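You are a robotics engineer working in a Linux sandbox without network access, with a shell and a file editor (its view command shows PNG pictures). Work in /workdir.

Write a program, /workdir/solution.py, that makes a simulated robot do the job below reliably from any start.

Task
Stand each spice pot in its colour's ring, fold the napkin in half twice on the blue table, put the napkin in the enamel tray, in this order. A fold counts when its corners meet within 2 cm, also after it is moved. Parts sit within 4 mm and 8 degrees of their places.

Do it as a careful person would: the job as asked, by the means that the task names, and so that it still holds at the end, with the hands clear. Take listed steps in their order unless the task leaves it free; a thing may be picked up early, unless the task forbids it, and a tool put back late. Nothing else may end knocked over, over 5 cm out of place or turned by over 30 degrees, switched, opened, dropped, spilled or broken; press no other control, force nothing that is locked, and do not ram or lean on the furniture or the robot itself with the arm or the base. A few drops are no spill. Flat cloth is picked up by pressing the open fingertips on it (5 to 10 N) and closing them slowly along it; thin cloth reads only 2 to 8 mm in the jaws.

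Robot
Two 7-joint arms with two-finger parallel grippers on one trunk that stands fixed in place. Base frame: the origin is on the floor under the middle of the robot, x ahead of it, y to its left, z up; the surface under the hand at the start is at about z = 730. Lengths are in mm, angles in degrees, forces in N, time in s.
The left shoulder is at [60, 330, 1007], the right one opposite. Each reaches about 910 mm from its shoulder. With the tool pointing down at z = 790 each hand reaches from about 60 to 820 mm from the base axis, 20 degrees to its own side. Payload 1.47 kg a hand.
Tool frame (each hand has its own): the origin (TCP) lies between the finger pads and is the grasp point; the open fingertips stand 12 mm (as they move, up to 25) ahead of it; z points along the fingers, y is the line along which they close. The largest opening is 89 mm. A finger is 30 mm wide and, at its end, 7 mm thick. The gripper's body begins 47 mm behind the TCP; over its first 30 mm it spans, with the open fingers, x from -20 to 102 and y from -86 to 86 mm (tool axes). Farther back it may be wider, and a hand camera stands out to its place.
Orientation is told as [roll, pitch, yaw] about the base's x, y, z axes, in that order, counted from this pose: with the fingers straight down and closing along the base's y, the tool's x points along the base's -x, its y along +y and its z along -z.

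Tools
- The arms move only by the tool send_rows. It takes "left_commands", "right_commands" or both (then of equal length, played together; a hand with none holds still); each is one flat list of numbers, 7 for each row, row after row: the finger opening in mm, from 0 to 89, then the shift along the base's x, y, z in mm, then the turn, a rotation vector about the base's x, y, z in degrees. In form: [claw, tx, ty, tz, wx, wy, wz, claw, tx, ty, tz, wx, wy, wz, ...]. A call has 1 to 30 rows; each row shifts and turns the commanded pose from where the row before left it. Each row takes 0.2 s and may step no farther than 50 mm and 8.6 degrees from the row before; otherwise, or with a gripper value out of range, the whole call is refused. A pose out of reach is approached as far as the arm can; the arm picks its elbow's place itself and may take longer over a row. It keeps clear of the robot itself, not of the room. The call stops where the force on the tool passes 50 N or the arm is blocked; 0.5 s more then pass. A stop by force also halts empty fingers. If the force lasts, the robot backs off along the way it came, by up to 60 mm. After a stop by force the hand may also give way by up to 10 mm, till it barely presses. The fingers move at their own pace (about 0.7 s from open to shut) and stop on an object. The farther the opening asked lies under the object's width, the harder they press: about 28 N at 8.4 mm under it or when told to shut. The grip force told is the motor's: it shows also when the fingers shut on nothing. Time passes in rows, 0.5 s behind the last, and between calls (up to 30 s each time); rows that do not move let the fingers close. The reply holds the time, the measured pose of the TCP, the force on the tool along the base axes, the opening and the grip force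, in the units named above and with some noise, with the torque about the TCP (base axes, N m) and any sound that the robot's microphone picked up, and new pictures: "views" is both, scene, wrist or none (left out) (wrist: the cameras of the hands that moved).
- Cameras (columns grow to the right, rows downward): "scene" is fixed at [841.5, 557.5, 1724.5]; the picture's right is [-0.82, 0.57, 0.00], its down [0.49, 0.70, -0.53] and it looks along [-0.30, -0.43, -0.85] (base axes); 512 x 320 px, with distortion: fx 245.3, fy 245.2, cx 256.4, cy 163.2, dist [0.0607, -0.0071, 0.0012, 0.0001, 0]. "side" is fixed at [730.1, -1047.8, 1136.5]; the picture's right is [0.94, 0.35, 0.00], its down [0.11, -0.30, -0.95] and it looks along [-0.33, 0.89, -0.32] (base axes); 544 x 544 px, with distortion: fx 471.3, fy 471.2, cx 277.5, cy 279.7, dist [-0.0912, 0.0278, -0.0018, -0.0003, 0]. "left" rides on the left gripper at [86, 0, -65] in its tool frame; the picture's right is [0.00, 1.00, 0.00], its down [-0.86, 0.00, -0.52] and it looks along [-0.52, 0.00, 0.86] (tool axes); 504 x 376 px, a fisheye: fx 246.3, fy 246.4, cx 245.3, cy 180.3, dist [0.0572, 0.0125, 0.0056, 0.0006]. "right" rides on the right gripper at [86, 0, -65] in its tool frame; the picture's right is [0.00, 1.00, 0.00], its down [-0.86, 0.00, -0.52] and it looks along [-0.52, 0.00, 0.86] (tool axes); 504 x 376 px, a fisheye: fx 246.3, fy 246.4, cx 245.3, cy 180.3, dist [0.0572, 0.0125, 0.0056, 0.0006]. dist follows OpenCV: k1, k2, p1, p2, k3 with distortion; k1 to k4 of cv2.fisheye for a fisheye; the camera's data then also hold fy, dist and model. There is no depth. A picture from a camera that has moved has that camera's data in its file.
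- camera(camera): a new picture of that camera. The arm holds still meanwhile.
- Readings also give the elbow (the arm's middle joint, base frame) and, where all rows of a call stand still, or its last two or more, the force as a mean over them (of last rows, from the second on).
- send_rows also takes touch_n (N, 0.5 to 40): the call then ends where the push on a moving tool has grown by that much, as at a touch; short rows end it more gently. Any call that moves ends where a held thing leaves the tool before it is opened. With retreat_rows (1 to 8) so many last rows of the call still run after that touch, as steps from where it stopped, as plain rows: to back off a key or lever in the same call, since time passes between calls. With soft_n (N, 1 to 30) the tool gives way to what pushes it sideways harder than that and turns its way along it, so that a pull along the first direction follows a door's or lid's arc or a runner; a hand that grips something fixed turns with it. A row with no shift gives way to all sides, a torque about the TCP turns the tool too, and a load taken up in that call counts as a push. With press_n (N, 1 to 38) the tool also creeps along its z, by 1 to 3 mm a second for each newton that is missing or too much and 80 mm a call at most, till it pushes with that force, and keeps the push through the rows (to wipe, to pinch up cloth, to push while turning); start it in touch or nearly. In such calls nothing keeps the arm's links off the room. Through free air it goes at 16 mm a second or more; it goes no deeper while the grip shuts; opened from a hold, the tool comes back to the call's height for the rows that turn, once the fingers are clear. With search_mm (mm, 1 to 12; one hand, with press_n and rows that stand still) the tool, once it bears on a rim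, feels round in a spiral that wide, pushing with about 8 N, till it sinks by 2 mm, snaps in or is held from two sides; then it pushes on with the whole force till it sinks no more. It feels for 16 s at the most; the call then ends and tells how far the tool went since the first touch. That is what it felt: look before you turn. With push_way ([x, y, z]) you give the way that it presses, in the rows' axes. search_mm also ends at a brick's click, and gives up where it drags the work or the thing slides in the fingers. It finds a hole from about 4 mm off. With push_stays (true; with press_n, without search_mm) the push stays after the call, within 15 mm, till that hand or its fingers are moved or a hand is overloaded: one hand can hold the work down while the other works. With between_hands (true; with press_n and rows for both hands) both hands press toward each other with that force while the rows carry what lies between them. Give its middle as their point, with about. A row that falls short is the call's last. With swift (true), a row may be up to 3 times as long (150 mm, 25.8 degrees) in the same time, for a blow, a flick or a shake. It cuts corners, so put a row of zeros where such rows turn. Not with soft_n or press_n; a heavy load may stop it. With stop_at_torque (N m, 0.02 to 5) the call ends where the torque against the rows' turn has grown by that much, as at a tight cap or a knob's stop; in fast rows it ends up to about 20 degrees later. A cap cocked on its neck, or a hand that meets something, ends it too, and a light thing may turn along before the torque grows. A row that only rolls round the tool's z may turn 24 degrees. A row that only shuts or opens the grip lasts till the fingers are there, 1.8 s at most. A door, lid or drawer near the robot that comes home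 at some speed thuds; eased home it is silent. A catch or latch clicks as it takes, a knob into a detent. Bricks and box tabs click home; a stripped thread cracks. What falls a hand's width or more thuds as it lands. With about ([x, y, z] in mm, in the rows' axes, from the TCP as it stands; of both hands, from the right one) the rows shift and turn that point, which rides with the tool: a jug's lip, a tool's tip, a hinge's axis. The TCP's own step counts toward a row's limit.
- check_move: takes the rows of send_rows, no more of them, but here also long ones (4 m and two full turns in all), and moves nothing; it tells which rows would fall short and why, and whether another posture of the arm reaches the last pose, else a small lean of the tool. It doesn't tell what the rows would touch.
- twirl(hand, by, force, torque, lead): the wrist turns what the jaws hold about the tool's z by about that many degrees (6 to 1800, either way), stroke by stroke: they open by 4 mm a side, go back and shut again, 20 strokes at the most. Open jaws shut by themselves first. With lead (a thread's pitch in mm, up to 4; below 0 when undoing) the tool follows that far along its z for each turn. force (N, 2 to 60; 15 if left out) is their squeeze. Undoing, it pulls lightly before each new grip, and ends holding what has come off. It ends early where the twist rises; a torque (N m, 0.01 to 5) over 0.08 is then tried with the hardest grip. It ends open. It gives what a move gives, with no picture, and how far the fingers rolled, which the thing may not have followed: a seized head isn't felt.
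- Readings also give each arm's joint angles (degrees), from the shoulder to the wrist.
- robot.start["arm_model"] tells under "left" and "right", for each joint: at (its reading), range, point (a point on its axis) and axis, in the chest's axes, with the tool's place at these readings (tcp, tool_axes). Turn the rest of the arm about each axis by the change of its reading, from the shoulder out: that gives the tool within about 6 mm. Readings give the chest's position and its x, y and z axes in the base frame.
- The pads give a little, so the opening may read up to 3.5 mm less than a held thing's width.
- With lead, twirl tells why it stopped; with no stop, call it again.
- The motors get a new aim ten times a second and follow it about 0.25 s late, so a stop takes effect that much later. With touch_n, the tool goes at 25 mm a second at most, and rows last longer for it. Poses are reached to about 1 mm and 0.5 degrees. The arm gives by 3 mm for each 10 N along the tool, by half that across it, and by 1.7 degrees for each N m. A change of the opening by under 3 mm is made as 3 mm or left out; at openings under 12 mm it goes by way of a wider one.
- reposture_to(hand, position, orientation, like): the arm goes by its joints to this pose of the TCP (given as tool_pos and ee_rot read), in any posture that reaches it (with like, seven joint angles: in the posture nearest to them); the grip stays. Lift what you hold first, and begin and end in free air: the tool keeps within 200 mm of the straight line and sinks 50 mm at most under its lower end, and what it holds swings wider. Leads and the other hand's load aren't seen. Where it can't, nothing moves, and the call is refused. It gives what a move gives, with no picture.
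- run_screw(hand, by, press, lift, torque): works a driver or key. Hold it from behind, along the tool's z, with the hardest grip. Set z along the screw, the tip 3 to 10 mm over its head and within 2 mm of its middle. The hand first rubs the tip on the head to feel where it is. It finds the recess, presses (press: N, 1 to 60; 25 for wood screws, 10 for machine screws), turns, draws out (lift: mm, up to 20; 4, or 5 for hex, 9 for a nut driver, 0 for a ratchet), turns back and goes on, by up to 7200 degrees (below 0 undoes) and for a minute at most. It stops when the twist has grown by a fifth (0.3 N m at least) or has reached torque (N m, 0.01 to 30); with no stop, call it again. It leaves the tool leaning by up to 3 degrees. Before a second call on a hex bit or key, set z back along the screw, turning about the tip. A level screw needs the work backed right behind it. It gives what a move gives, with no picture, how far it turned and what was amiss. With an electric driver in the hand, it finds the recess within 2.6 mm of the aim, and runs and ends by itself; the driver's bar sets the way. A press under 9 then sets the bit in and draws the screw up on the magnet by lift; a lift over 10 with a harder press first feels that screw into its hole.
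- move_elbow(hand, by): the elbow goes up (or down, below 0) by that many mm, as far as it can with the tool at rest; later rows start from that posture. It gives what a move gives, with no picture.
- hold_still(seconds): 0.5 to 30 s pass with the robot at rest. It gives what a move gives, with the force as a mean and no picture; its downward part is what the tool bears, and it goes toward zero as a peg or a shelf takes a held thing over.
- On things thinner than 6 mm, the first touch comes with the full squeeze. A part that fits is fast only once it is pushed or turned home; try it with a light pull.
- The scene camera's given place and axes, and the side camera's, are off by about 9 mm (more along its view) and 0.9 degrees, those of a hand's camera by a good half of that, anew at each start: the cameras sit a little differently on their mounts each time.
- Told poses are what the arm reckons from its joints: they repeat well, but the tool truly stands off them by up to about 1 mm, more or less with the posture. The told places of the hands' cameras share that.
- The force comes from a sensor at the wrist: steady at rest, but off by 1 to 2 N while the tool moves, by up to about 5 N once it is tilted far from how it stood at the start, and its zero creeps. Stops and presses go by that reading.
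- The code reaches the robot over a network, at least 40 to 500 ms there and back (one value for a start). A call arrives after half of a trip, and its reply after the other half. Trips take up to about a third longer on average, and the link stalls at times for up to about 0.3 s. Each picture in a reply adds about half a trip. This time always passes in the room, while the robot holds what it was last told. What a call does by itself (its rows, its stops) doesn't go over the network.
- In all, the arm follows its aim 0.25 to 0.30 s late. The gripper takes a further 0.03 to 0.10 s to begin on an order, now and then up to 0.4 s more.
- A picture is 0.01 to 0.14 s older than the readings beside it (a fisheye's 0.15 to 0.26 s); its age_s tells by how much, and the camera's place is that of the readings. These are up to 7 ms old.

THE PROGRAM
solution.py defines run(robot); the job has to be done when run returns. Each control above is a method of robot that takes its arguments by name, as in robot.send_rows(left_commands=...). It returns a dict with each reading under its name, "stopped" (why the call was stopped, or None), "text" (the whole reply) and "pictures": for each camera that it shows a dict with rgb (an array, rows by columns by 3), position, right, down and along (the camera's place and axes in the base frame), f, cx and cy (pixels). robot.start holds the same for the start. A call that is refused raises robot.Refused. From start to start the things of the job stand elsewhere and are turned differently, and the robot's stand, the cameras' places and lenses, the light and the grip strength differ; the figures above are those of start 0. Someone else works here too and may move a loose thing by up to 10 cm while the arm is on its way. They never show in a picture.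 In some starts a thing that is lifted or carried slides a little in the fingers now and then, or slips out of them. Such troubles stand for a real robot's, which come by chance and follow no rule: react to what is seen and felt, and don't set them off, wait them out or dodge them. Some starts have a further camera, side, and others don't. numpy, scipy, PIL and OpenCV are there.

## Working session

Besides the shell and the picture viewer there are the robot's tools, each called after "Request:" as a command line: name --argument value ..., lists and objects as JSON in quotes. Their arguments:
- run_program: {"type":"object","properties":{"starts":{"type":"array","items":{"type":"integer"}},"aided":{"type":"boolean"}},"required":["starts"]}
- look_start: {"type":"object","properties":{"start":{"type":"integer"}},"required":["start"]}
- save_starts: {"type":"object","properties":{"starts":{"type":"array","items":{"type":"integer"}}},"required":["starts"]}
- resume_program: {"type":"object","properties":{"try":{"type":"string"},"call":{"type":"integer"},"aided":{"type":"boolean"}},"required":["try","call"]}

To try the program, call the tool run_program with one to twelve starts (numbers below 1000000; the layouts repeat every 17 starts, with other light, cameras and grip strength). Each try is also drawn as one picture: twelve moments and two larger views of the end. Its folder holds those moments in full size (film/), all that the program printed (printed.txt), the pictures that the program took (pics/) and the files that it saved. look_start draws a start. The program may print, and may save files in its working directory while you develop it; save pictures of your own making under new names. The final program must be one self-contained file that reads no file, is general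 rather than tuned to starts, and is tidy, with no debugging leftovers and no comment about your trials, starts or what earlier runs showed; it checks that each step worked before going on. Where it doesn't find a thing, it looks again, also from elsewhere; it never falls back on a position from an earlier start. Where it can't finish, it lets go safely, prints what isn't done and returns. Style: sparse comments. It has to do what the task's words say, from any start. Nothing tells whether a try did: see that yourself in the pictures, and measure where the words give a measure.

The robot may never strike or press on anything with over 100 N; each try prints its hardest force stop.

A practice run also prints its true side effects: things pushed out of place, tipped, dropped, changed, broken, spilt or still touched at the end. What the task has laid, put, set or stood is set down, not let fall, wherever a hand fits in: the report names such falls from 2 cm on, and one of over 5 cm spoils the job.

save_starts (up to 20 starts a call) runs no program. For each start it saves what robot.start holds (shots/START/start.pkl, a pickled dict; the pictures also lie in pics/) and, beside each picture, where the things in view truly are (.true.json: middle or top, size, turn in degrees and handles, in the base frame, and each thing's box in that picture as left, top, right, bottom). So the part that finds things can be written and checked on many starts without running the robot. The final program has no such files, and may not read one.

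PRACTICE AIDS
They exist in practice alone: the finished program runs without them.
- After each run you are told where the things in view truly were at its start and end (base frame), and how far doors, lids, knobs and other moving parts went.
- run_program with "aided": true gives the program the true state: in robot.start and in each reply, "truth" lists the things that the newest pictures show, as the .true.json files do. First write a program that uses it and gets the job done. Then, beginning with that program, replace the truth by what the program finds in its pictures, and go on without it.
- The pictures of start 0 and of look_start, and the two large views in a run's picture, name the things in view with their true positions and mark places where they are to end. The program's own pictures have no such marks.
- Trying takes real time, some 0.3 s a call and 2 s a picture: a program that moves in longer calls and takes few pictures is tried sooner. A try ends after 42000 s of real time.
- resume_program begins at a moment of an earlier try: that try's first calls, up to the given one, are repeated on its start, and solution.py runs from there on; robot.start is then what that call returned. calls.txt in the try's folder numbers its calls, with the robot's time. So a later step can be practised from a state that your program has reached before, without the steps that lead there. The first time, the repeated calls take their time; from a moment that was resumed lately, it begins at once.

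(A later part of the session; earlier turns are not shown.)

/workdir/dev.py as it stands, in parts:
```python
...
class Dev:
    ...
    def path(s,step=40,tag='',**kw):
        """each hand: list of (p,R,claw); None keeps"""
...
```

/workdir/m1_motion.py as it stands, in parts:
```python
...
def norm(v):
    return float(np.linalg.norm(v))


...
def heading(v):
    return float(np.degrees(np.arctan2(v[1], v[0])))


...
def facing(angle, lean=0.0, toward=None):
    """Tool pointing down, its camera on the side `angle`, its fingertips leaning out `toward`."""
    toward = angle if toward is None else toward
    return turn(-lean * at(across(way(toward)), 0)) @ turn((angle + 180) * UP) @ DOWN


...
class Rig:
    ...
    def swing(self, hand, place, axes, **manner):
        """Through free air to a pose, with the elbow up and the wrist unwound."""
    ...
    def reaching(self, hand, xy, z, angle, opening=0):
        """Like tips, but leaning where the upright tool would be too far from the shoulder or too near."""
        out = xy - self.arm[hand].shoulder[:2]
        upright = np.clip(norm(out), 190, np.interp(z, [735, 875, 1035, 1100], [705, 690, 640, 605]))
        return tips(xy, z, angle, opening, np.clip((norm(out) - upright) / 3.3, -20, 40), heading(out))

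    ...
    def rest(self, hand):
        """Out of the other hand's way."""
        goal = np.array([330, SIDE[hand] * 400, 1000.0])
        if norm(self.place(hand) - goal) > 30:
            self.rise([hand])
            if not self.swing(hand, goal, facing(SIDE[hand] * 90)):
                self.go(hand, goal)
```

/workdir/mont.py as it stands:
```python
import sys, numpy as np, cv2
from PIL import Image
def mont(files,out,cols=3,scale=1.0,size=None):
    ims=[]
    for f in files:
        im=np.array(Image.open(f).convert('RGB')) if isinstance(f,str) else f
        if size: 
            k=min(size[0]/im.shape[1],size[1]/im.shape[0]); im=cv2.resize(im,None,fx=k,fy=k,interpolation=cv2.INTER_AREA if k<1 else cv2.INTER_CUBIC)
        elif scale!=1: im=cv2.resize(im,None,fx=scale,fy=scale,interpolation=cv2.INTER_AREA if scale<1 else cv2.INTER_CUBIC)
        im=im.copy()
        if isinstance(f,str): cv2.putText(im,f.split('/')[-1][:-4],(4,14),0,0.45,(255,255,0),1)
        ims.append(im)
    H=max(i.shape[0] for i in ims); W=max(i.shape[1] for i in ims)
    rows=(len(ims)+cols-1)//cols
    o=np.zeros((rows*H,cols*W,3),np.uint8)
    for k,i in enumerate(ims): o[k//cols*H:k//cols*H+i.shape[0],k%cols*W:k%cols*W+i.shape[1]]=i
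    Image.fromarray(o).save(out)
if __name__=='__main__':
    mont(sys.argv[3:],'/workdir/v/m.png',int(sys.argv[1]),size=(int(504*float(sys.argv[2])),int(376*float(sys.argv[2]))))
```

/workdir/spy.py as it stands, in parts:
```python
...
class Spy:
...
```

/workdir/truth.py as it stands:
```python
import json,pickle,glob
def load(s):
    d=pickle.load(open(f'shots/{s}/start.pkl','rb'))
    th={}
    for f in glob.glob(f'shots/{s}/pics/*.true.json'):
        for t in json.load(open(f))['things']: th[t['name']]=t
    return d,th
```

View /workdir/start0/pics/000_right.png

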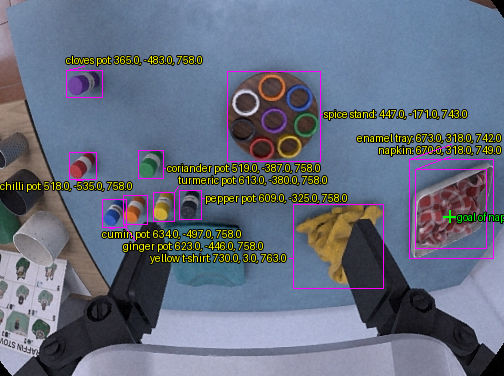

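```bash
cd /workdir && python3 - <<'E'
from truth import load
import numpy as np
for s in range(17):
    d,th=load(s); P=np.array([t['centre'] for n,t in th.items() if n.endswith(' pot')]); r=np.linalg.norm(P[:,:2]-[60,-330],axis=1); D=np.linalg.norm(P[:,None]-P,axis=2)+np.eye(len(P))*999
    t=th['blue table']['top']; st=np.array(th['spice stand']['centre'])
    print(s,len(P),'r',np.sort(r).round().astype(int)[[0,-3,-2,-1]],'min d',D.min().round(),'x',P[:,0].min()-t[0],P[:,0].max()-t[0],'y',P[:,1].min()-t[1],P[:,1].max()-t[1],'stand',(st[:2]-t[:2]),'to stand',np.linalg.norm(P[:,:2]-st[:2],axis=1).min().round())
E
cat > solution.py <<'E'
import sys; sys.path.insert(0,'/workdir')
from spy import *
def run(robot):
    S=Spy(robot); g=Rig(S); S.camera(camera='scene'); st=np.array(S.T['spice stand']['centre'][:2]); tr=np.array(S.T['linen tray']['top'][:2])
    def look(h,xy,z,a,lean=0):
        if not g.swing(h,at(xy,z),facing(a,lean)): print('## fail',h,xy,z,a)
        S.camera(camera=h)
    g.rest('left')
    look('right',[480,-230],1060,180); look('right',[560,-540],1040,180); look('right',[600,-400],1040,90); look('right',[480,-430],1060,0)
    look('right',st+way(-90)*30,930,-90)
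    for n in('salt pot','pepper pot','cumin pot'):
        p=np.array(S.T[n]['centre'][:2]); P,R,_=g.reaching('right',p,850,heading(p-[60,-330])); g.swing('right',P,R); S.camera(camera='right')
    g.rest('right')
    look('left',[st[0]-20,max(st[1]+170,-130)],980,90); look('left',[st[0]-130,max(st[1]+130,-170)],960,150)
    look('left',tr+way(130)*110,1060,130); look('left',tr+way(180)*110,1060,180); look('left',[430,200],1060,0)
E
```

```text
0 8 r [341 575 598 724] min d 52.0 x -275.0 130.0 y -530.0 -320.0 stand [-193. -166.] to stand 224.0
1 8 r [345 554 650 666] min d 56.0 x -271.0 37.0 y -587.0 -316.0 stand [-210. -135.] to stand 214.0
2 8 r [352 589 626 666] min d 64.0 x -273.0 -26.0 y -576.0 -299.0 stand [-126. -143.] to stand 158.0
3 8 r [308 658 705 734] min d 67.0 x -306.0 128.0 y -568.0 -343.0 stand [-250. -228.] to stand 230.0
4 8 r [232 594 667 726] min d 67.0 x -363.0 66.0 y -607.0 -345.0 stand [-120. -125.] to stand 256.0
5 8 r [291 541 575 696] min d 70.0 x -290.0 103.0 y -591.0 -323.0 stand [ -92. -351.] to stand 120.0
6 8 r [247 601 622 712] min d 72.0 x -368.0 95.0 y -600.0 -401.0 stand [-146. -266.] to stand 138.0
7 8 r [313 612 615 673] min d 97.0 x -356.0 33.0 y -583.0 -207.0 stand [-231. -163.] to stand 198.0
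8 8 r [239 559 617 655] min d 73.0 x -370.0 12.0 y -553.0 -334.0 stand [-177. -204.] to stand 162.0
9 8 r [327 581 664 755] min d 65.0 x -254.0 145.0 y -587.0 -362.0 stand [-275. -128.] to stand 272.0
10 8 r [383 646 683 773] min d 77.0 x -207.0 185.0 y -581.0 -342.0 stand [-153. -200.] to stand 161.0
11 8 r [317 653 710 750] min d 69.0 x -330.0 62.0 y -591.0 -189.0 stand [ -95. -320.] to stand 140.0
12 8 r [495 654 659 661] min d 54.0 x -197.0 -28.0 y -595.0 -207.0 stand [-228. -299.] to stand 156.0
13 8 r [481 602 776 807] min d 60.0 x -151.0 166.0 y -593.0 -142.0 stand [-273. -258.] to stand 167.0
14 8 r [358 623 668 771] min d 60.0 x -304.0 96.0 y -577.0 -373.0 stand [-225. -155.] to stand 232.0
15 8 r [403 695 722 786] min d 73.0 x -327.0 60.0 y -605.0 -274.0 stand [ -90. -336.] to stand 145.0
16 8 r [334 604 654 789] min d 59.0 x -247.0 182.0 y -554.0 -304.0 stand [-125. -197.] to stand 162.0
```

Request:
run_program --starts '[102,103,104,105,106,107,108,109,110,111,113,117]' --aided true

```text
start 102: the program ran to its end; ended at 64 s after 30 calls; force stops 0; side effects: none; picture: runs/076_start102/film.png
truly, at the start (base frame, mm): spice stand middle [447.0, -171.0, 743.0], turned -123.0 degrees; salt pot middle [770.0, -473.0, 758.0], turned 158.0 degrees; pepper pot middle [609.0, -325.0, 758.0], turned -73.0 degrees; chilli pot middle [518.0, -535.0, 758.0], turned -17.0 degrees; turmeric pot middle [613.0, -380.0, 758.0], turned -84.0 degrees; coriander pot middle [519.0, -387.0, 758.0], turned -47.0 degrees; cumin pot middle [634.0, -497.0, 758.0], turned -143.0 degrees; ginger pot middle [623.0, -446.0, 758.0], turned 89.0 degrees; cloves pot middle [365.0, -483.0, 758.0], turned 134.0 degrees; napkin middle [670.0,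 318.0, 749.0], its own corners [[560.0, 372.0, 735.0], [618.0, 172.0, 735.0], [775.0, 237.0, 735.0], [717.0, 450.0, 735.0]], 39% lying open; blue table top [640.0, -5.0, 730.0], turned -90.0 degrees; linen tray top [673.0, 318.0, 734.0], turned -67.0 degrees; enamel tray middle [673.0, 318.0, 742.0], turned -67.0 degrees; yellow t-shirt middle [730.0, 3.0, 763.0], its own corners (two of the hem, then the upper outer ends) [[677.0, -76.0, 732.0], [657.0, 99.0, 735.0], [725.0, 70.0, 731.0], [733.0, -19.0, 731.0]], the middle of its top edge [747.0, 67.0, 732.0], 18% lying open
truly, at the end (base frame, mm): spice stand middle [447.0, -171.0, 743.0], turned -123.0 degrees; salt pot middle [770.0, -473.0, 758.0], turned 158.0 degrees; pepper pot middle [609.0, -325.0, 758.0], turned -73.0 degrees; chilli pot middle [518.0, -535.0, 758.0], turned -17.0 degrees; turmeric pot middle [613.0, -380.0, 758.0], turned -84.0 degrees; coriander pot middle [519.0, -387.0, 758.0], turned -47.0 degrees; cumin pot middle [634.0, -497.0, 758.0], turned -143.0 degrees; ginger pot middle [623.0, -446.0, 758.0], turned 89.0 degrees; cloves pot middle [365.0, -483.0, 758.0], turned 134.0 degrees; napkin middle [670.0, 318.0, 749.0], its own corners [[560.0, 372.0, 735.0], [618.0, 172.0, 735.0], [775.0, 237.0, 735.0], [717.0, 450.0, 735.0]], 39% lying open; blue table top [640.0, -5.0, 730.0], turned -90.0 degrees; linen tray top [673.0, 318.0, 734.0], turned -67.0 degrees; inner sleeve middle [470.0, -715.0, 767.0], turned 0.0 degrees; enamel tray middle [673.0, 318.0, 742.0], turned -67.0 degrees

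start 103: the program ran to its end; ended at 68 s after 29 calls; force stops 0; side effects: none; picture: runs/076_start103/film.png
truly, at the start (base frame, mm): spice stand middle [430.0, -190.0, 743.0], turned -162.0 degrees; salt pot middle [369.0, -513.0, 758.0], turned 169.0 degrees; pepper pot middle [512.0, -602.0, 758.0], turned 67.0 degrees; chilli pot middle [677.0, -535.0, 758.0], turned 113.0 degrees; turmeric pot middle [590.0, -491.0, 758.0], turned 59.0 degrees; coriander pot middle [648.0, -642.0, 758.0], turned 180.0 degrees; cumin pot middle [545.0, -371.0, 758.0], turned -108.0 degrees; ginger pot middle [601.0, -375.0, 758.0], turned 157.0 degrees; cloves pot middle [387.0, -441.0, 758.0], turned -31.0 degrees; napkin middle [481.0, 248.0, 749.0], its own corners [[373.0, 306.0, 735.0], [423.0, 103.0, 735.0], [582.0, 163.0, 735.0], [532.0, 378.0, 735.0]], 39% lying open; blue table top [640.0, -55.0, 730.0], turned -90.0 degrees; linen tray top [484.0, 248.0, 734.0], turned -69.0 degrees; folded teal t-shirt middle [778.0, -362.0, 761.0], turned -89.0 degrees; folded teal t-shirt middle [789.0, -369.0, 740.0], turned -91.0 degrees; yellow t-shirt middle [730.0, -47.0, 763.0], its own corners (two of the hem, then the upper outer ends) [[677.0, -126.0, 732.0], [657.0, 49.0, 735.0], [725.0, 20.0, 731.0], [733.0, -69.0, 731.0]], the middle of its top edge [747.0, 17.0, 732.0], 18% lying open; enamel tray middle [484.0, 248.0, 742.0], turned -69.0 degrees
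truly, at the end (base frame, mm): spice stand middle [430.0, -190.0, 743.0], turned -162.0 degrees; salt pot middle [369.0, -513.0, 758.0], turned 169.0 degrees; pepper pot middle [512.0, -602.0, 758.0], turned 67.0 degrees; chilli pot middle [677.0, -535.0, 758.0], turned 113.0 degrees; turmeric pot middle [590.0, -491.0, 758.0], turned 59.0 degrees; coriander pot middle [648.0, -642.0, 758.0], turned 180.0 degrees; cumin pot middle [545.0, -371.0, 758.0], turned -108.0 degrees; ginger pot middle [601.0, -375.0, 758.0], turned 157.0 degrees; cloves pot middle [387.0, -441.0, 758.0], turned -31.0 degrees; napkin middle [481.0, 248.0, 749.0], its own corners [[373.0, 306.0, 735.0], [423.0, 103.0, 735.0], [582.0, 163.0, 735.0], [532.0, 378.0, 735.0]], 39% lying open; blue table top [640.0, -55.0, 730.0], turned -90.0 degrees; linen tray top [484.0, 248.0, 734.0], turned -69.0 degrees; enamel tray middle [484.0, 248.0, 742.0], turned -69.0 degrees

start 104: the program ran to its end; ended at 61 s after 30 calls; force stops 0; side effects: none; picture: runs/076_start104/film.png
truly, at the start (base frame, mm): spice stand middle [514.0, -298.0, 743.0], turned 176.0 degrees; salt pot middle [367.0, -503.0, 758.0], turned -76.0 degrees; pepper pot middle [532.0, -655.0, 758.0], turned 164.0 degrees; chilli pot middle [541.0, -731.0, 758.0], turned -15.0 degrees; turmeric pot middle [614.0, -700.0, 758.0], turned -127.0 degrees; coriander pot middle [454.0, -649.0, 758.0], turned 37.0 degrees; cumin pot middle [535.0, -518.0, 758.0], turned -99.0 degrees; ginger pot middle [603.0, -558.0, 758.0], turned 146.0 degrees; cloves pot middle [541.0, -454.0, 758.0], turned 142.0 degrees; napkin middle [522.0, 131.0, 749.0], its own corners [[462.0, 237.0, 735.0], [395.0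, 40.0, 735.0], [561.0, 4.0, 735.0], [635.0, 212.0, 735.0]], 39% lying open; blue table top [640.0, -155.0, 730.0], turned -90.0 degrees; linen tray top [524.0, 129.0, 734.0], turned -102.0 degrees; enamel tray middle [524.0, 129.0, 742.0], turned -102.0 degrees
truly, at the end (base frame, mm): spice stand middle [514.0, -298.0, 743.0], turned 176.0 degrees; salt pot middle [367.0, -503.0, 758.0], turned -76.0 degrees; pepper pot middle [532.0, -655.0, 758.0], turned 164.0 degrees; chilli pot middle [541.0, -731.0, 758.0], turned -15.0 degrees; turmeric pot middle [614.0, -700.0, 758.0], turned -127.0 degrees; coriander pot middle [454.0, -649.0, 758.0], turned 37.0 degrees; cumin pot middle [535.0, -518.0, 758.0], turned -99.0 degrees; ginger pot middle [603.0, -558.0, 758.0], turned 146.0 degrees; cloves pot middle [541.0, -454.0, 758.0], turned 142.0 degrees; napkin middle [522.0, 131.0, 749.0], its own corners [[462.0, 237.0, 735.0], [395.0, 40.0, 735.0], [561.0, 4.0, 735.0], [635.0, 212.0, 735.0]], 39% lying open; blue table top [640.0, -155.0, 730.0], turned -90.0 degrees; linen tray top [524.0, 129.0, 734.0], turned -102.0 degrees; enamel tray middle [524.0, 129.0, 742.0], turned -102.0 degrees

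start 105: the program ran to its end; ended at 67 s after 30 calls; force stops 0; side effects: none; picture: runs/076_start105/film.png
truly, at the start (base frame, mm): spice stand middle [390.0, -183.0, 743.0], turned 6.0 degrees; salt pot middle [488.0, -391.0, 758.0], turned -141.0 degrees; pepper pot middle [768.0, -523.0, 758.0], turned 43.0 degrees; chilli pot middle [565.0, -371.0, 758.0], turned 77.0 degrees; turmeric pot middle [519.0, -450.0, 758.0], turned -23.0 degrees; coriander pot middle [756.0, -445.0, 758.0], turned 155.0 degrees; cumin pot middle [599.0, -298.0, 758.0], turned 87.0 degrees; ginger pot middle [693.0, -508.0, 758.0], turned -118.0 degrees; cloves pot middle [334.0, -470.0, 758.0], turned 138.0 degrees; napkin middle [630.0, 366.0, 749.0], its own corners [[510.0, 392.0, 735.0], [613.0, 211.0, 735.0], [750.0, 311.0, 735.0], [644.0, 505.0, 735.0]], 40% lying open; blue table top [640.0, 45.0, 730.0], turned -90.0 degrees; linen tray top [632.0, 366.0, 734.0], turned -53.0 degrees; yellow t-shirt middle [730.0, 53.0, 763.0], its own corners (two of the hem, then the upper outer ends) [[677.0, -26.0, 732.0], [657.0, 149.0, 735.0], [725.0, 120.0, 731.0], [733.0, 31.0, 731.0]], the middle of its top edge [747.0, 117.0, 732.0], 18% lying open; enamel tray middle [632.0, 366.0, 742.0], turned -53.0 degrees
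truly, at the end (base frame, mm): spice stand middle [390.0, -183.0, 743.0], turned 6.0 degrees; salt pot middle [488.0, -391.0, 758.0], turned -141.0 degrees; pepper pot middle [768.0, -523.0, 758.0], turned 43.0 degrees; chilli pot middle [565.0, -371.0, 758.0], turned 77.0 degrees; turmeric pot middle [519.0, -450.0, 758.0], turned -23.0 degrees; coriander pot middle [756.0, -445.0, 758.0], turned 155.0 degrees; cumin pot middle [599.0, -298.0, 758.0], turned 87.0 degrees; ginger pot middle [693.0, -508.0, 758.0], turned -118.0 degrees; cloves pot middle [334.0, -470.0, 758.0], turned 138.0 degrees; napkin middle [630.0, 366.0, 749.0], its own corners [[510.0, 392.0, 735.0], [613.0, 211.0, 735.0], [750.0, 311.0, 735.0], [644.0, 505.0, 735.0]], 40% lying open; blue table top [640.0, 45.0, 730.0], turned -90.0 degrees; linen tray top [632.0, 366.0, 734.0], turned -53.0 degrees; inner sleeve middle [470.0, -665.0, 767.0], turned 0.0 degrees; enamel tray middle [632.0, 366.0, 742.0], turned -53.0 degrees; yellow t-shirt middle [730.0, 53.0, 763.0], its own corners (two of the hem, then the upper outer ends) [[677.0, -26.0, 732.0], [657.0, 149.0, 735.0], [725.0, 120.0, 731.0], [733.0, 31.0, 731.0]], the middle of its top edge [747.0, 117.0, 732.0], 18% lying open

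start 106: the program ran to its end; ended at 50 s after 29 calls; force stops 0; side effects: none; picture: runs/076_start106/film.png
truly, at the start (base frame, mm): spice stand middle [520.0, -180.0, 743.0], turned -102.0 degrees; salt pot middle [390.0, -400.0, 758.0], turned -60.0 degrees; pepper pot middle [666.0, -608.0, 758.0], turned 136.0 degrees; chilli pot middle [706.0, -662.0, 758.0], turned -178.0 degrees; turmeric pot middle [277.0, -411.0, 758.0], turned 178.0 degrees; coriander pot middle [477.0, -438.0, 758.0], turned -130.0 degrees; cumin pot middle [597.0, -519.0, 758.0], turned 158.0 degrees; ginger pot middle [571.0, -632.0, 758.0], turned -41.0 degrees; cloves pot middle [288.0, -592.0, 758.0], turned 51.0 degrees; napkin middle [491.0, 373.0, 749.0], its own corners [[404.0, 459.0, 735.0], [394.0, 251.0, 735.0], [563.0, 262.0, 735.0], [578.0, 482.0, 735.0]], 39% lying open; blue table top [640.0, -55.0, 730.0], turned -90.0 degrees; linen tray top [493.0, 372.0, 734.0], turned -86.0 degrees; inner sleeve middle [470.0, -765.0, 767.0], turned 0.0 degrees; enamel tray middle [493.0, 372.0, 742.0], turned -86.0 degrees; yellow t-shirt middle [730.0, -47.0, 763.0], its own corners (two of the hem, then the upper outer ends) [[677.0, -126.0, 732.0], [657.0, 49.0, 735.0], [725.0, 20.0, 731.0], [733.0, -69.0, 731.0]], the middle of its top edge [747.0, 17.0, 732.0], 18% lying open; flame spreader middle [455.0, -860.0, 743.0], turned 0.0 degrees
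truly, at the end (base frame, mm): spice stand middle [520.0, -180.0, 743.0], turned -102.0 degrees; salt pot middle [390.0, -400.0, 758.0], turned -60.0 degrees; pepper pot middle [666.0, -608.0, 758.0], turned 136.0 degrees; chilli pot middle [706.0, -662.0, 758.0], turned -178.0 degrees; turmeric pot middle [277.0, -411.0, 758.0], turned 178.0 degrees; coriander pot middle [477.0, -438.0, 758.0], turned -130.0 degrees; cumin pot middle [597.0, -519.0, 758.0], turned 158.0 degrees; ginger pot middle [571.0, -632.0, 758.0], turned -41.0 degrees; cloves pot middle [288.0, -592.0, 758.0], turned 51.0 degrees; napkin middle [491.0, 373.0, 749.0], its own corners [[404.0, 459.0, 735.0], [394.0, 251.0, 735.0], [563.0, 262.0, 735.0], [578.0, 482.0, 735.0]], 39% lying open; blue table top [640.0, -55.0, 730.0], turned -90.0 degrees; linen tray top [493.0, 372.0, 734.0], turned -86.0 degrees; enamel tray middle [493.0, 372.0, 742.0], turned -86.0 degrees

start 107: the program ran to its end; ended at 52 s after 30 calls; force stops 0; side effects: none; picture: runs/076_start107/film.png
truly, at the start (base frame, mm): spice stand middle [548.0, -306.0, 743.0], turned -89.0 degrees; salt pot middle [447.0, -472.0, 758.0], turned 93.0 degrees; pepper pot middle [526.0, -462.0, 758.0], turned -37.0 degrees; chilli pot middle [431.0, -278.0, 758.0], turned -115.0 degrees; turmeric pot middle [618.0, -467.0, 758.0], turned 65.0 degrees; coriander pot middle [743.0, -465.0, 758.0], turned -32.0 degrees; cumin pot middle [463.0, -546.0, 758.0], turned -77.0 degrees; ginger pot middle [567.0, -519.0, 758.0], turned -179.0 degrees; cloves pot middle [350.0, -302.0, 758.0], turned 116.0 degrees; napkin middle [679.0, 411.0, 749.0], its own corners [[565.0, 458.0, 735.0], [634.0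, 261.0, 735.0], [787.0, 335.0, 735.0], [718.0, 545.0, 735.0]], 39% lying open; blue table top [640.0, 45.0, 730.0], turned -90.0 degrees; linen tray top [681.0, 411.0, 734.0], turned -64.0 degrees
truly, at the end (base frame, mm): spice stand middle [548.0, -306.0, 743.0], turned -89.0 degrees; salt pot middle [447.0, -472.0, 758.0], turned 93.0 degrees; pepper pot middle [526.0, -462.0, 758.0], turned -37.0 degrees; chilli pot middle [431.0, -278.0, 758.0], turned -115.0 degrees; turmeric pot middle [618.0, -467.0, 758.0], turned 65.0 degrees; coriander pot middle [743.0, -465.0, 758.0], turned -32.0 degrees; cumin pot middle [463.0, -546.0, 758.0], turned -77.0 degrees; ginger pot middle [567.0, -519.0, 758.0], turned -179.0 degrees; cloves pot middle [350.0, -302.0, 758.0], turned 116.0 degrees; napkin middle [679.0, 411.0, 749.0], its own corners [[565.0, 458.0, 735.0], [634.0, 261.0, 735.0], [787.0, 335.0, 735.0], [718.0, 545.0, 735.0]], 39% lying open; blue table top [640.0, 45.0, 730.0], turned -90.0 degrees; linen tray top [681.0, 411.0, 734.0], turned -64.0 degrees; inner sleeve middle [470.0, -665.0, 767.0], turned 0.0 degrees; yellow t-shirt middle [730.0, 53.0, 763.0], its own corners (two of the hem, then the upper outer ends) [[677.0, -26.0, 732.0], [657.0, 149.0, 735.0], [725.0, 120.0, 731.0], [733.0, 31.0, 731.0]], the middle of its top edge [747.0, 117.0, 732.0], 18% lying open

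start 108: the program ran to its end; ended at 60 s after 30 calls; force stops 0; side effects: none; picture: runs/076_start108/film.png
truly, at the start (base frame, mm): spice stand middle [494.0, -321.0, 743.0], turned 5.0 degrees; salt pot middle [272.0, -456.0, 758.0], turned -80.0 degrees; pepper pot middle [495.0, -532.0, 758.0], turned 64.0 degrees; chilli pot middle [408.0, -513.0, 758.0], turned 58.0 degrees; turmeric pot middle [505.0, -459.0, 758.0], turned 19.0 degrees; coriander pot middle [735.0, -555.0, 758.0], turned 35.0 degrees; cumin pot middle [642.0, -549.0, 758.0], turned -63.0 degrees; ginger pot middle [464.0, -597.0, 758.0], turned 33.0 degrees; cloves pot middle [565.0, -655.0, 758.0], turned 108.0 degrees; napkin middle [565.0, 315.0, 749.0], its own corners [[544.0, 436.0, 735.0], [416.0, 271.0, 735.0], [561.0, 183.0, 735.0], [699.0, 355.0, 735.0]], 39% lying open; blue table top [640.0, -55.0, 730.0], turned -90.0 degrees; linen tray top [566.0, 313.0, 734.0], turned -121.0 degrees; enamel tray middle [566.0, 313.0, 742.0], turned -121.0 degrees
truly, at the end (base frame, mm): spice stand middle [494.0, -321.0, 743.0], turned 5.0 degrees; salt pot middle [272.0, -456.0, 758.0], turned -80.0 degrees; pepper pot middle [495.0, -532.0, 758.0], turned 64.0 degrees; chilli pot middle [408.0, -513.0, 758.0], turned 58.0 degrees; turmeric pot middle [505.0, -459.0, 758.0], turned 19.0 degrees; coriander pot middle [735.0, -555.0, 758.0], turned 35.0 degrees; cumin pot middle [642.0, -549.0, 758.0], turned -63.0 degrees; ginger pot middle [464.0, -597.0, 758.0], turned 33.0 degrees; cloves pot middle [565.0, -655.0, 758.0], turned 108.0 degrees; napkin middle [565.0, 315.0, 749.0], its own corners [[544.0, 436.0, 735.0], [416.0, 271.0, 735.0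], [561.0, 183.0, 735.0], [699.0, 355.0, 735.0]], 39% lying open; blue table top [640.0, -55.0, 730.0], turned -90.0 degrees; linen tray top [566.0, 313.0, 734.0], turned -121.0 degrees; enamel tray middle [566.0, 313.0, 742.0], turned -121.0 degrees

start 109: the program ran to its end; ended at 53 s after 30 calls; force stops 0; side effects: none; picture: runs/076_start109/film.png
truly, at the start (base frame, mm): spice stand middle [459.0, -118.0, 743.0], turned -97.0 degrees; salt pot middle [438.0, -324.0, 758.0], turned 22.0 degrees; pepper pot middle [553.0, -307.0, 758.0], turned 10.0 degrees; chilli pot middle [723.0, -448.0, 758.0], turned 121.0 degrees; turmeric pot middle [671.0, -358.0, 758.0], turned -178.0 degrees; coriander pot middle [652.0, -162.0, 758.0], turned 10.0 degrees; cumin pot middle [539.0, -538.0, 758.0], turned -17.0 degrees; ginger pot middle [630.0, -477.0, 758.0], turned -89.0 degrees; cloves pot middle [334.0, -482.0, 758.0], turned 154.0 degrees; napkin middle [679.0, 401.0, 749.0], its own corners [[594.0, 489.0, 735.0], [580.0, 281.0, 735.0], [749.0, 288.0, 735.0], [768.0, 509.0, 735.0]], 39% lying open; blue table top [690.0, 45.0, 730.0], turned -90.0 degrees; linen tray top [682.0, 400.0, 734.0], turned -87.0 degrees; yellow t-shirt middle [780.0, 53.0, 763.0], its own corners (two of the hem, then the upper outer ends) [[727.0, -26.0, 732.0], [707.0, 149.0, 735.0], [775.0, 120.0, 731.0], [783.0, 31.0, 731.0]], the middle of its top edge [797.0, 117.0, 732.0], 18% lying open; enamel tray middle [682.0, 400.0, 742.0], turned -87.0 degrees
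truly, at the end (base frame, mm): spice stand middle [459.0, -118.0, 743.0], turned -97.0 degrees; salt pot middle [438.0, -324.0, 758.0], turned 22.0 degrees; pepper pot middle [553.0, -307.0, 758.0], turned 10.0 degrees; chilli pot middle [723.0, -448.0, 758.0], turned 121.0 degrees; turmeric pot middle [671.0, -358.0, 758.0], turned -178.0 degrees; coriander pot middle [652.0, -162.0, 758.0], turned 10.0 degrees; cumin pot middle [539.0, -538.0, 758.0], turned -17.0 degrees; ginger pot middle [630.0, -477.0, 758.0], turned -89.0 degrees; cloves pot middle [334.0, -482.0, 758.0], turned 154.0 degrees; napkin middle [679.0, 401.0, 749.0], its own corners [[594.0, 489.0, 735.0], [580.0, 281.0, 735.0], [749.0, 288.0, 735.0], [768.0, 509.0, 735.0]], 39% lying open; blue table top [690.0, 45.0, 730.0], turned -90.0 degrees; linen tray top [682.0, 400.0, 734.0], turned -87.0 degrees; inner sleeve middle [520.0, -665.0, 767.0], turned 0.0 degrees

start 110: the program ran to its end; ended at 53 s after 30 calls; force stops 0; side effects: none; picture: runs/076_start110/film.png
truly, at the start (base frame, mm): spice stand middle [463.0, -309.0, 743.0], turned 7.0 degrees; salt pot middle [652.0, -610.0, 758.0], turned -149.0 degrees; pepper pot middle [482.0, -529.0, 758.0], turned -37.0 degrees; chilli pot middle [557.0, -586.0, 758.0], turned 148.0 degrees; turmeric pot middle [560.0, -439.0, 758.0], turned -60.0 degrees; coriander pot middle [583.0, -658.0, 758.0], turned 180.0 degrees; cumin pot middle [417.0, -495.0, 758.0], turned -132.0 degrees; ginger pot middle [371.0, -621.0, 758.0], turned 168.0 degrees; cloves pot middle [270.0, -444.0, 758.0], turned 153.0 degrees; napkin middle [588.0, 308.0, 749.0], its own corners [[506.0, 398.0, 735.0], [484.0,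 191.0, 735.0], [654.0, 193.0, 735.0], [681.0, 412.0, 735.0]], 39% lying open; blue table top [640.0, -105.0, 730.0], turned -90.0 degrees; linen tray top [590.0, 306.0, 734.0], turned -89.0 degrees
truly, at the end (base frame, mm): spice stand middle [463.0, -309.0, 743.0], turned 7.0 degrees; salt pot middle [652.0, -610.0, 758.0], turned -149.0 degrees; pepper pot middle [482.0, -529.0, 758.0], turned -37.0 degrees; chilli pot middle [557.0, -586.0, 758.0], turned 148.0 degrees; turmeric pot middle [560.0, -439.0, 758.0], turned -60.0 degrees; coriander pot middle [583.0, -658.0, 758.0], turned 180.0 degrees; cumin pot middle [417.0, -495.0, 758.0], turned -132.0 degrees; ginger pot middle [371.0, -621.0, 758.0], turned 168.0 degrees; cloves pot middle [270.0, -444.0, 758.0], turned 153.0 degrees; napkin middle [588.0, 308.0, 749.0], its own corners [[506.0, 398.0, 735.0], [484.0, 191.0, 735.0], [654.0, 193.0, 735.0], [681.0, 412.0, 735.0]], 39% lying open; blue table top [640.0, -105.0, 730.0], turned -90.0 degrees; linen tray top [590.0, 306.0, 734.0], turned -89.0 degrees; enamel tray middle [590.0, 306.0, 742.0], turned -89.0 degrees

start 111: the program ran to its end; ended at 59 s after 30 calls; force stops 0; side effects: none; picture: runs/076_start111/film.png
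truly, at the start (base frame, mm): spice stand middle [365.0, -83.0, 743.0], turned -75.0 degrees; salt pot middle [629.0, -449.0, 758.0], turned 20.0 degrees; pepper pot middle [495.0, -322.0, 758.0], turned -151.0 degrees; chilli pot middle [564.0, -317.0, 758.0], turned -179.0 degrees; turmeric pot middle [564.0, -450.0, 758.0], turned -147.0 degrees; coriander pot middle [709.0, -468.0, 758.0], turned 117.0 degrees; cumin pot middle [386.0, -358.0, 758.0], turned 105.0 degrees; ginger pot middle [588.0, -542.0, 758.0], turned -155.0 degrees; cloves pot middle [785.0, -541.0, 758.0], turned -26.0 degrees; napkin middle [664.0, 390.0, 749.0], its own corners [[614.0, 502.0, 735.0], [529.0, 312.0, 735.0], [691.0, 260.0, 735.0], [785.0, 460.0, 735.0]], 39% lying open; blue table top [640.0, 45.0, 730.0], turned -90.0 degrees; linen tray top [666.0, 388.0, 734.0], turned -107.0 degrees
truly, at the end (base frame, mm): spice stand middle [365.0, -83.0, 743.0], turned -75.0 degrees; salt pot middle [629.0, -449.0, 758.0], turned 20.0 degrees; pepper pot middle [495.0, -322.0, 758.0], turned -151.0 degrees; chilli pot middle [564.0, -317.0, 758.0], turned -179.0 degrees; turmeric pot middle [564.0, -450.0, 758.0], turned -147.0 degrees; coriander pot middle [709.0, -468.0, 758.0], turned 117.0 degrees; cumin pot middle [386.0, -358.0, 758.0], turned 105.0 degrees; ginger pot middle [588.0, -542.0, 758.0], turned -155.0 degrees; cloves pot middle [785.0, -541.0, 758.0], turned -26.0 degrees; napkin middle [664.0, 390.0, 749.0], its own corners [[614.0, 502.0, 735.0], [529.0, 312.0, 735.0], [691.0, 260.0, 735.0], [785.0, 460.0, 735.0]], 39% lying open; blue table top [640.0, 45.0, 730.0], turned -90.0 degrees; linen tray top [666.0, 388.0, 734.0], turned -107.0 degrees;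 inner sleeve middle [470.0, -665.0, 767.0], turned 0.0 degrees; enamel tray middle [666.0, 388.0, 742.0], turned -107.0 degrees; yellow t-shirt middle [730.0, 53.0, 763.0], its own corners (two of the hem, then the upper outer ends) [[677.0, -26.0, 732.0], [657.0, 149.0, 735.0], [725.0, 120.0, 731.0], [733.0, 31.0, 731.0]], the middle of its top edge [747.0, 117.0, 732.0], 18% lying open

start 113: the program ran to its end; ended at 50 s after 29 calls; force stops 0; side effects: none; picture: runs/076_start113/film.png
truly, at the start (base frame, mm): spice stand middle [595.0, -375.0, 743.0], turned -90.0 degrees; salt pot middle [752.0, -620.0, 758.0], turned -123.0 degrees; pepper pot middle [365.0, -244.0, 758.0], turned -104.0 degrees; chilli pot middle [606.0, -520.0, 758.0], turned 17.0 degrees; turmeric pot middle [734.0, -553.0, 758.0], turned 53.0 degrees; coriander pot middle [649.0, -611.0, 758.0], turned 162.0 degrees; cumin pot middle [360.0, -448.0, 758.0], turned 61.0 degrees; ginger pot middle [509.0, -485.0, 758.0], turned 86.0 degrees; cloves pot middle [585.0, -646.0, 758.0], turned 98.0 degrees; napkin middle [527.0, 268.0, 749.0], its own corners [[471.0, 377.0, 735.0], [397.0, 182.0, 735.0], [561.0, 140.0, 735.0], [643.0, 345.0, 735.0]], 39% lying open; blue table top [690.0, -55.0, 730.0], turned -90.0 degrees; linen tray top [529.0, 266.0, 734.0], turned -104.0 degrees; enamel tray middle [529.0, 266.0, 742.0], turned -104.0 degrees; yellow t-shirt middle [780.0, -47.0, 763.0], its own corners (two of the hem, then the upper outer ends) [[727.0, -126.0, 732.0], [707.0, 49.0, 735.0], [775.0, 20.0, 731.0], [783.0, -69.0, 731.0]], the middle of its top edge [797.0, 17.0, 732.0], 18% lying open; folded teal t-shirt middle [828.0, -362.0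, 761.0], turned -89.0 degrees
truly, at the end (base frame, mm): spice stand middle [595.0, -375.0, 743.0], turned -90.0 degrees; salt pot middle [752.0, -620.0, 758.0], turned -123.0 degrees; pepper pot middle [365.0, -244.0, 758.0], turned -104.0 degrees; chilli pot middle [606.0, -520.0, 758.0], turned 17.0 degrees; turmeric pot middle [734.0, -553.0, 758.0], turned 53.0 degrees; coriander pot middle [649.0, -611.0, 758.0], turned 162.0 degrees; cumin pot middle [360.0, -448.0, 758.0], turned 61.0 degrees; ginger pot middle [509.0, -485.0, 758.0], turned 86.0 degrees; cloves pot middle [585.0, -646.0, 758.0], turned 98.0 degrees; napkin middle [527.0, 268.0, 749.0], its own corners [[471.0, 377.0, 735.0], [397.0, 182.0, 735.0], [561.0, 140.0, 735.0], [643.0, 345.0, 735.0]], 39% lying open; blue table top [690.0, -55.0, 730.0], turned -90.0 degrees; linen tray top [529.0, 266.0, 734.0], turned -104.0 degrees; enamel tray middle [529.0, 266.0, 742.0], turned -104.0 degrees

start 117: the program ran to its end; ended at 48 s after 28 calls; force stops 0; side effects: none; picture: runs/076_start117/film.png
truly, at the start (base frame, mm): spice stand middle [650.0, -391.0, 743.0], turned -77.0 degrees; salt pot middle [413.0, -524.0, 758.0], turned 95.0 degrees; pepper pot middle [519.0, -329.0, 758.0], turned -123.0 degrees; chilli pot middle [714.0, -636.0, 758.0], turned 126.0 degrees; turmeric pot middle [543.0, -541.0, 758.0], turned 133.0 degrees; coriander pot middle [630.0, -660.0, 758.0], turned -19.0 degrees; cumin pot middle [616.0, -544.0, 758.0], turned 2.0 degrees; ginger pot middle [800.0, -594.0, 758.0], turned -154.0 degrees; cloves pot middle [716.0, -559.0, 758.0], turned 58.0 degrees; napkin middle [636.0, 306.0, 749.0], its own corners [[569.0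, 408.0, 735.0], [516.0, 207.0, 735.0], [684.0, 183.0, 735.0], [744.0, 395.0, 735.0]], 39% lying open; blue table top [740.0, -55.0, 730.0], turned -90.0 degrees; linen tray top [638.0, 304.0, 734.0], turned -98.0 degrees; inner sleeve middle [570.0, -765.0, 767.0], turned 0.0 degrees; flame spreader middle [555.0, -860.0, 743.0], turned 0.0 degrees
truly, at the end (base frame, mm): spice stand middle [650.0, -391.0, 743.0], turned -77.0 degrees; salt pot middle [413.0, -524.0, 758.0], turned 95.0 degrees; pepper pot middle [519.0, -329.0, 758.0], turned -123.0 degrees; chilli pot middle [714.0, -636.0, 758.0], turned 126.0 degrees; turmeric pot middle [543.0, -541.0, 758.0], turned 133.0 degrees; coriander pot middle [630.0, -660.0, 758.0], turned -19.0 degrees; cumin pot middle [616.0, -544.0, 758.0], turned 2.0 degrees; ginger pot middle [800.0, -594.0, 758.0], turned -154.0 degrees; cloves pot middle [716.0, -559.0, 758.0], turned 58.0 degrees; napkin middle [636.0, 306.0, 749.0], its own corners [[569.0, 408.0, 735.0], [516.0, 207.0, 735.0], [684.0, 183.0, 735.0], [744.0, 395.0, 735.0]], 39% lying open; blue table top [740.0, -55.0, 730.0], turned -90.0 degrees; linen tray top [638.0, 304.0, 734.0], turned -98.0 degrees; enamel tray middle [638.0, 304.0, 742.0], turned -98.0 degrees
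truly, parts that move: door lever turns from 0 (shut) to 40 (open) degrees: -0 at the start, -0 to -0 on the way, -0 at the end
```

```bash
cd /workdir && grep -h "## fail\|REFUSED" runs/076*/log.txt | sort | uniq -c; python3 - <<'E'
import pickle,glob
from mont import mont
ims=[]
for r in sorted(glob.glob('runs/076*')):
    d=pickle.load(open(r+'/shot003.pkl','rb')); ims.append(d['pics']['right']['rgb'])
mont(ims,'v/m.png',4,scale=0.9)
d=pickle.load(open('runs/076_start102/shot006.pkl','rb')); print(d['truth']['spice stand'], d['truth']['salt pot'])
ims=[list(pickle.load(open(f,'rb'))['pics'].values())[0]['rgb'] for f in sorted(glob.glob('runs/076_start102/shot*.pkl'))[1:]]
mont(ims[:12],'v/x.png',4,scale=0.9)
E
```

```text
      1 ## fail left [np.float64(575.0), -130] 980 90
      1 ## fail left [np.float64(630.0), -130] 980 90
{'name': 'spice stand', 'centre': [447.0, -171.0, 743.0], 'size': [154.0, 154.0, 26.0], 'yaw': -123.0, 'tilt': 0, 'foot_top_z': [730.0, 756.0]} {'name': 'salt pot', 'centre': [770.0, -473.0, 758.0], 'size': [30.0, 30.0, 56.0], 'yaw': 158.0, 'tilt': 0, 'foot_top_z': [730.0, 786.0]}
```

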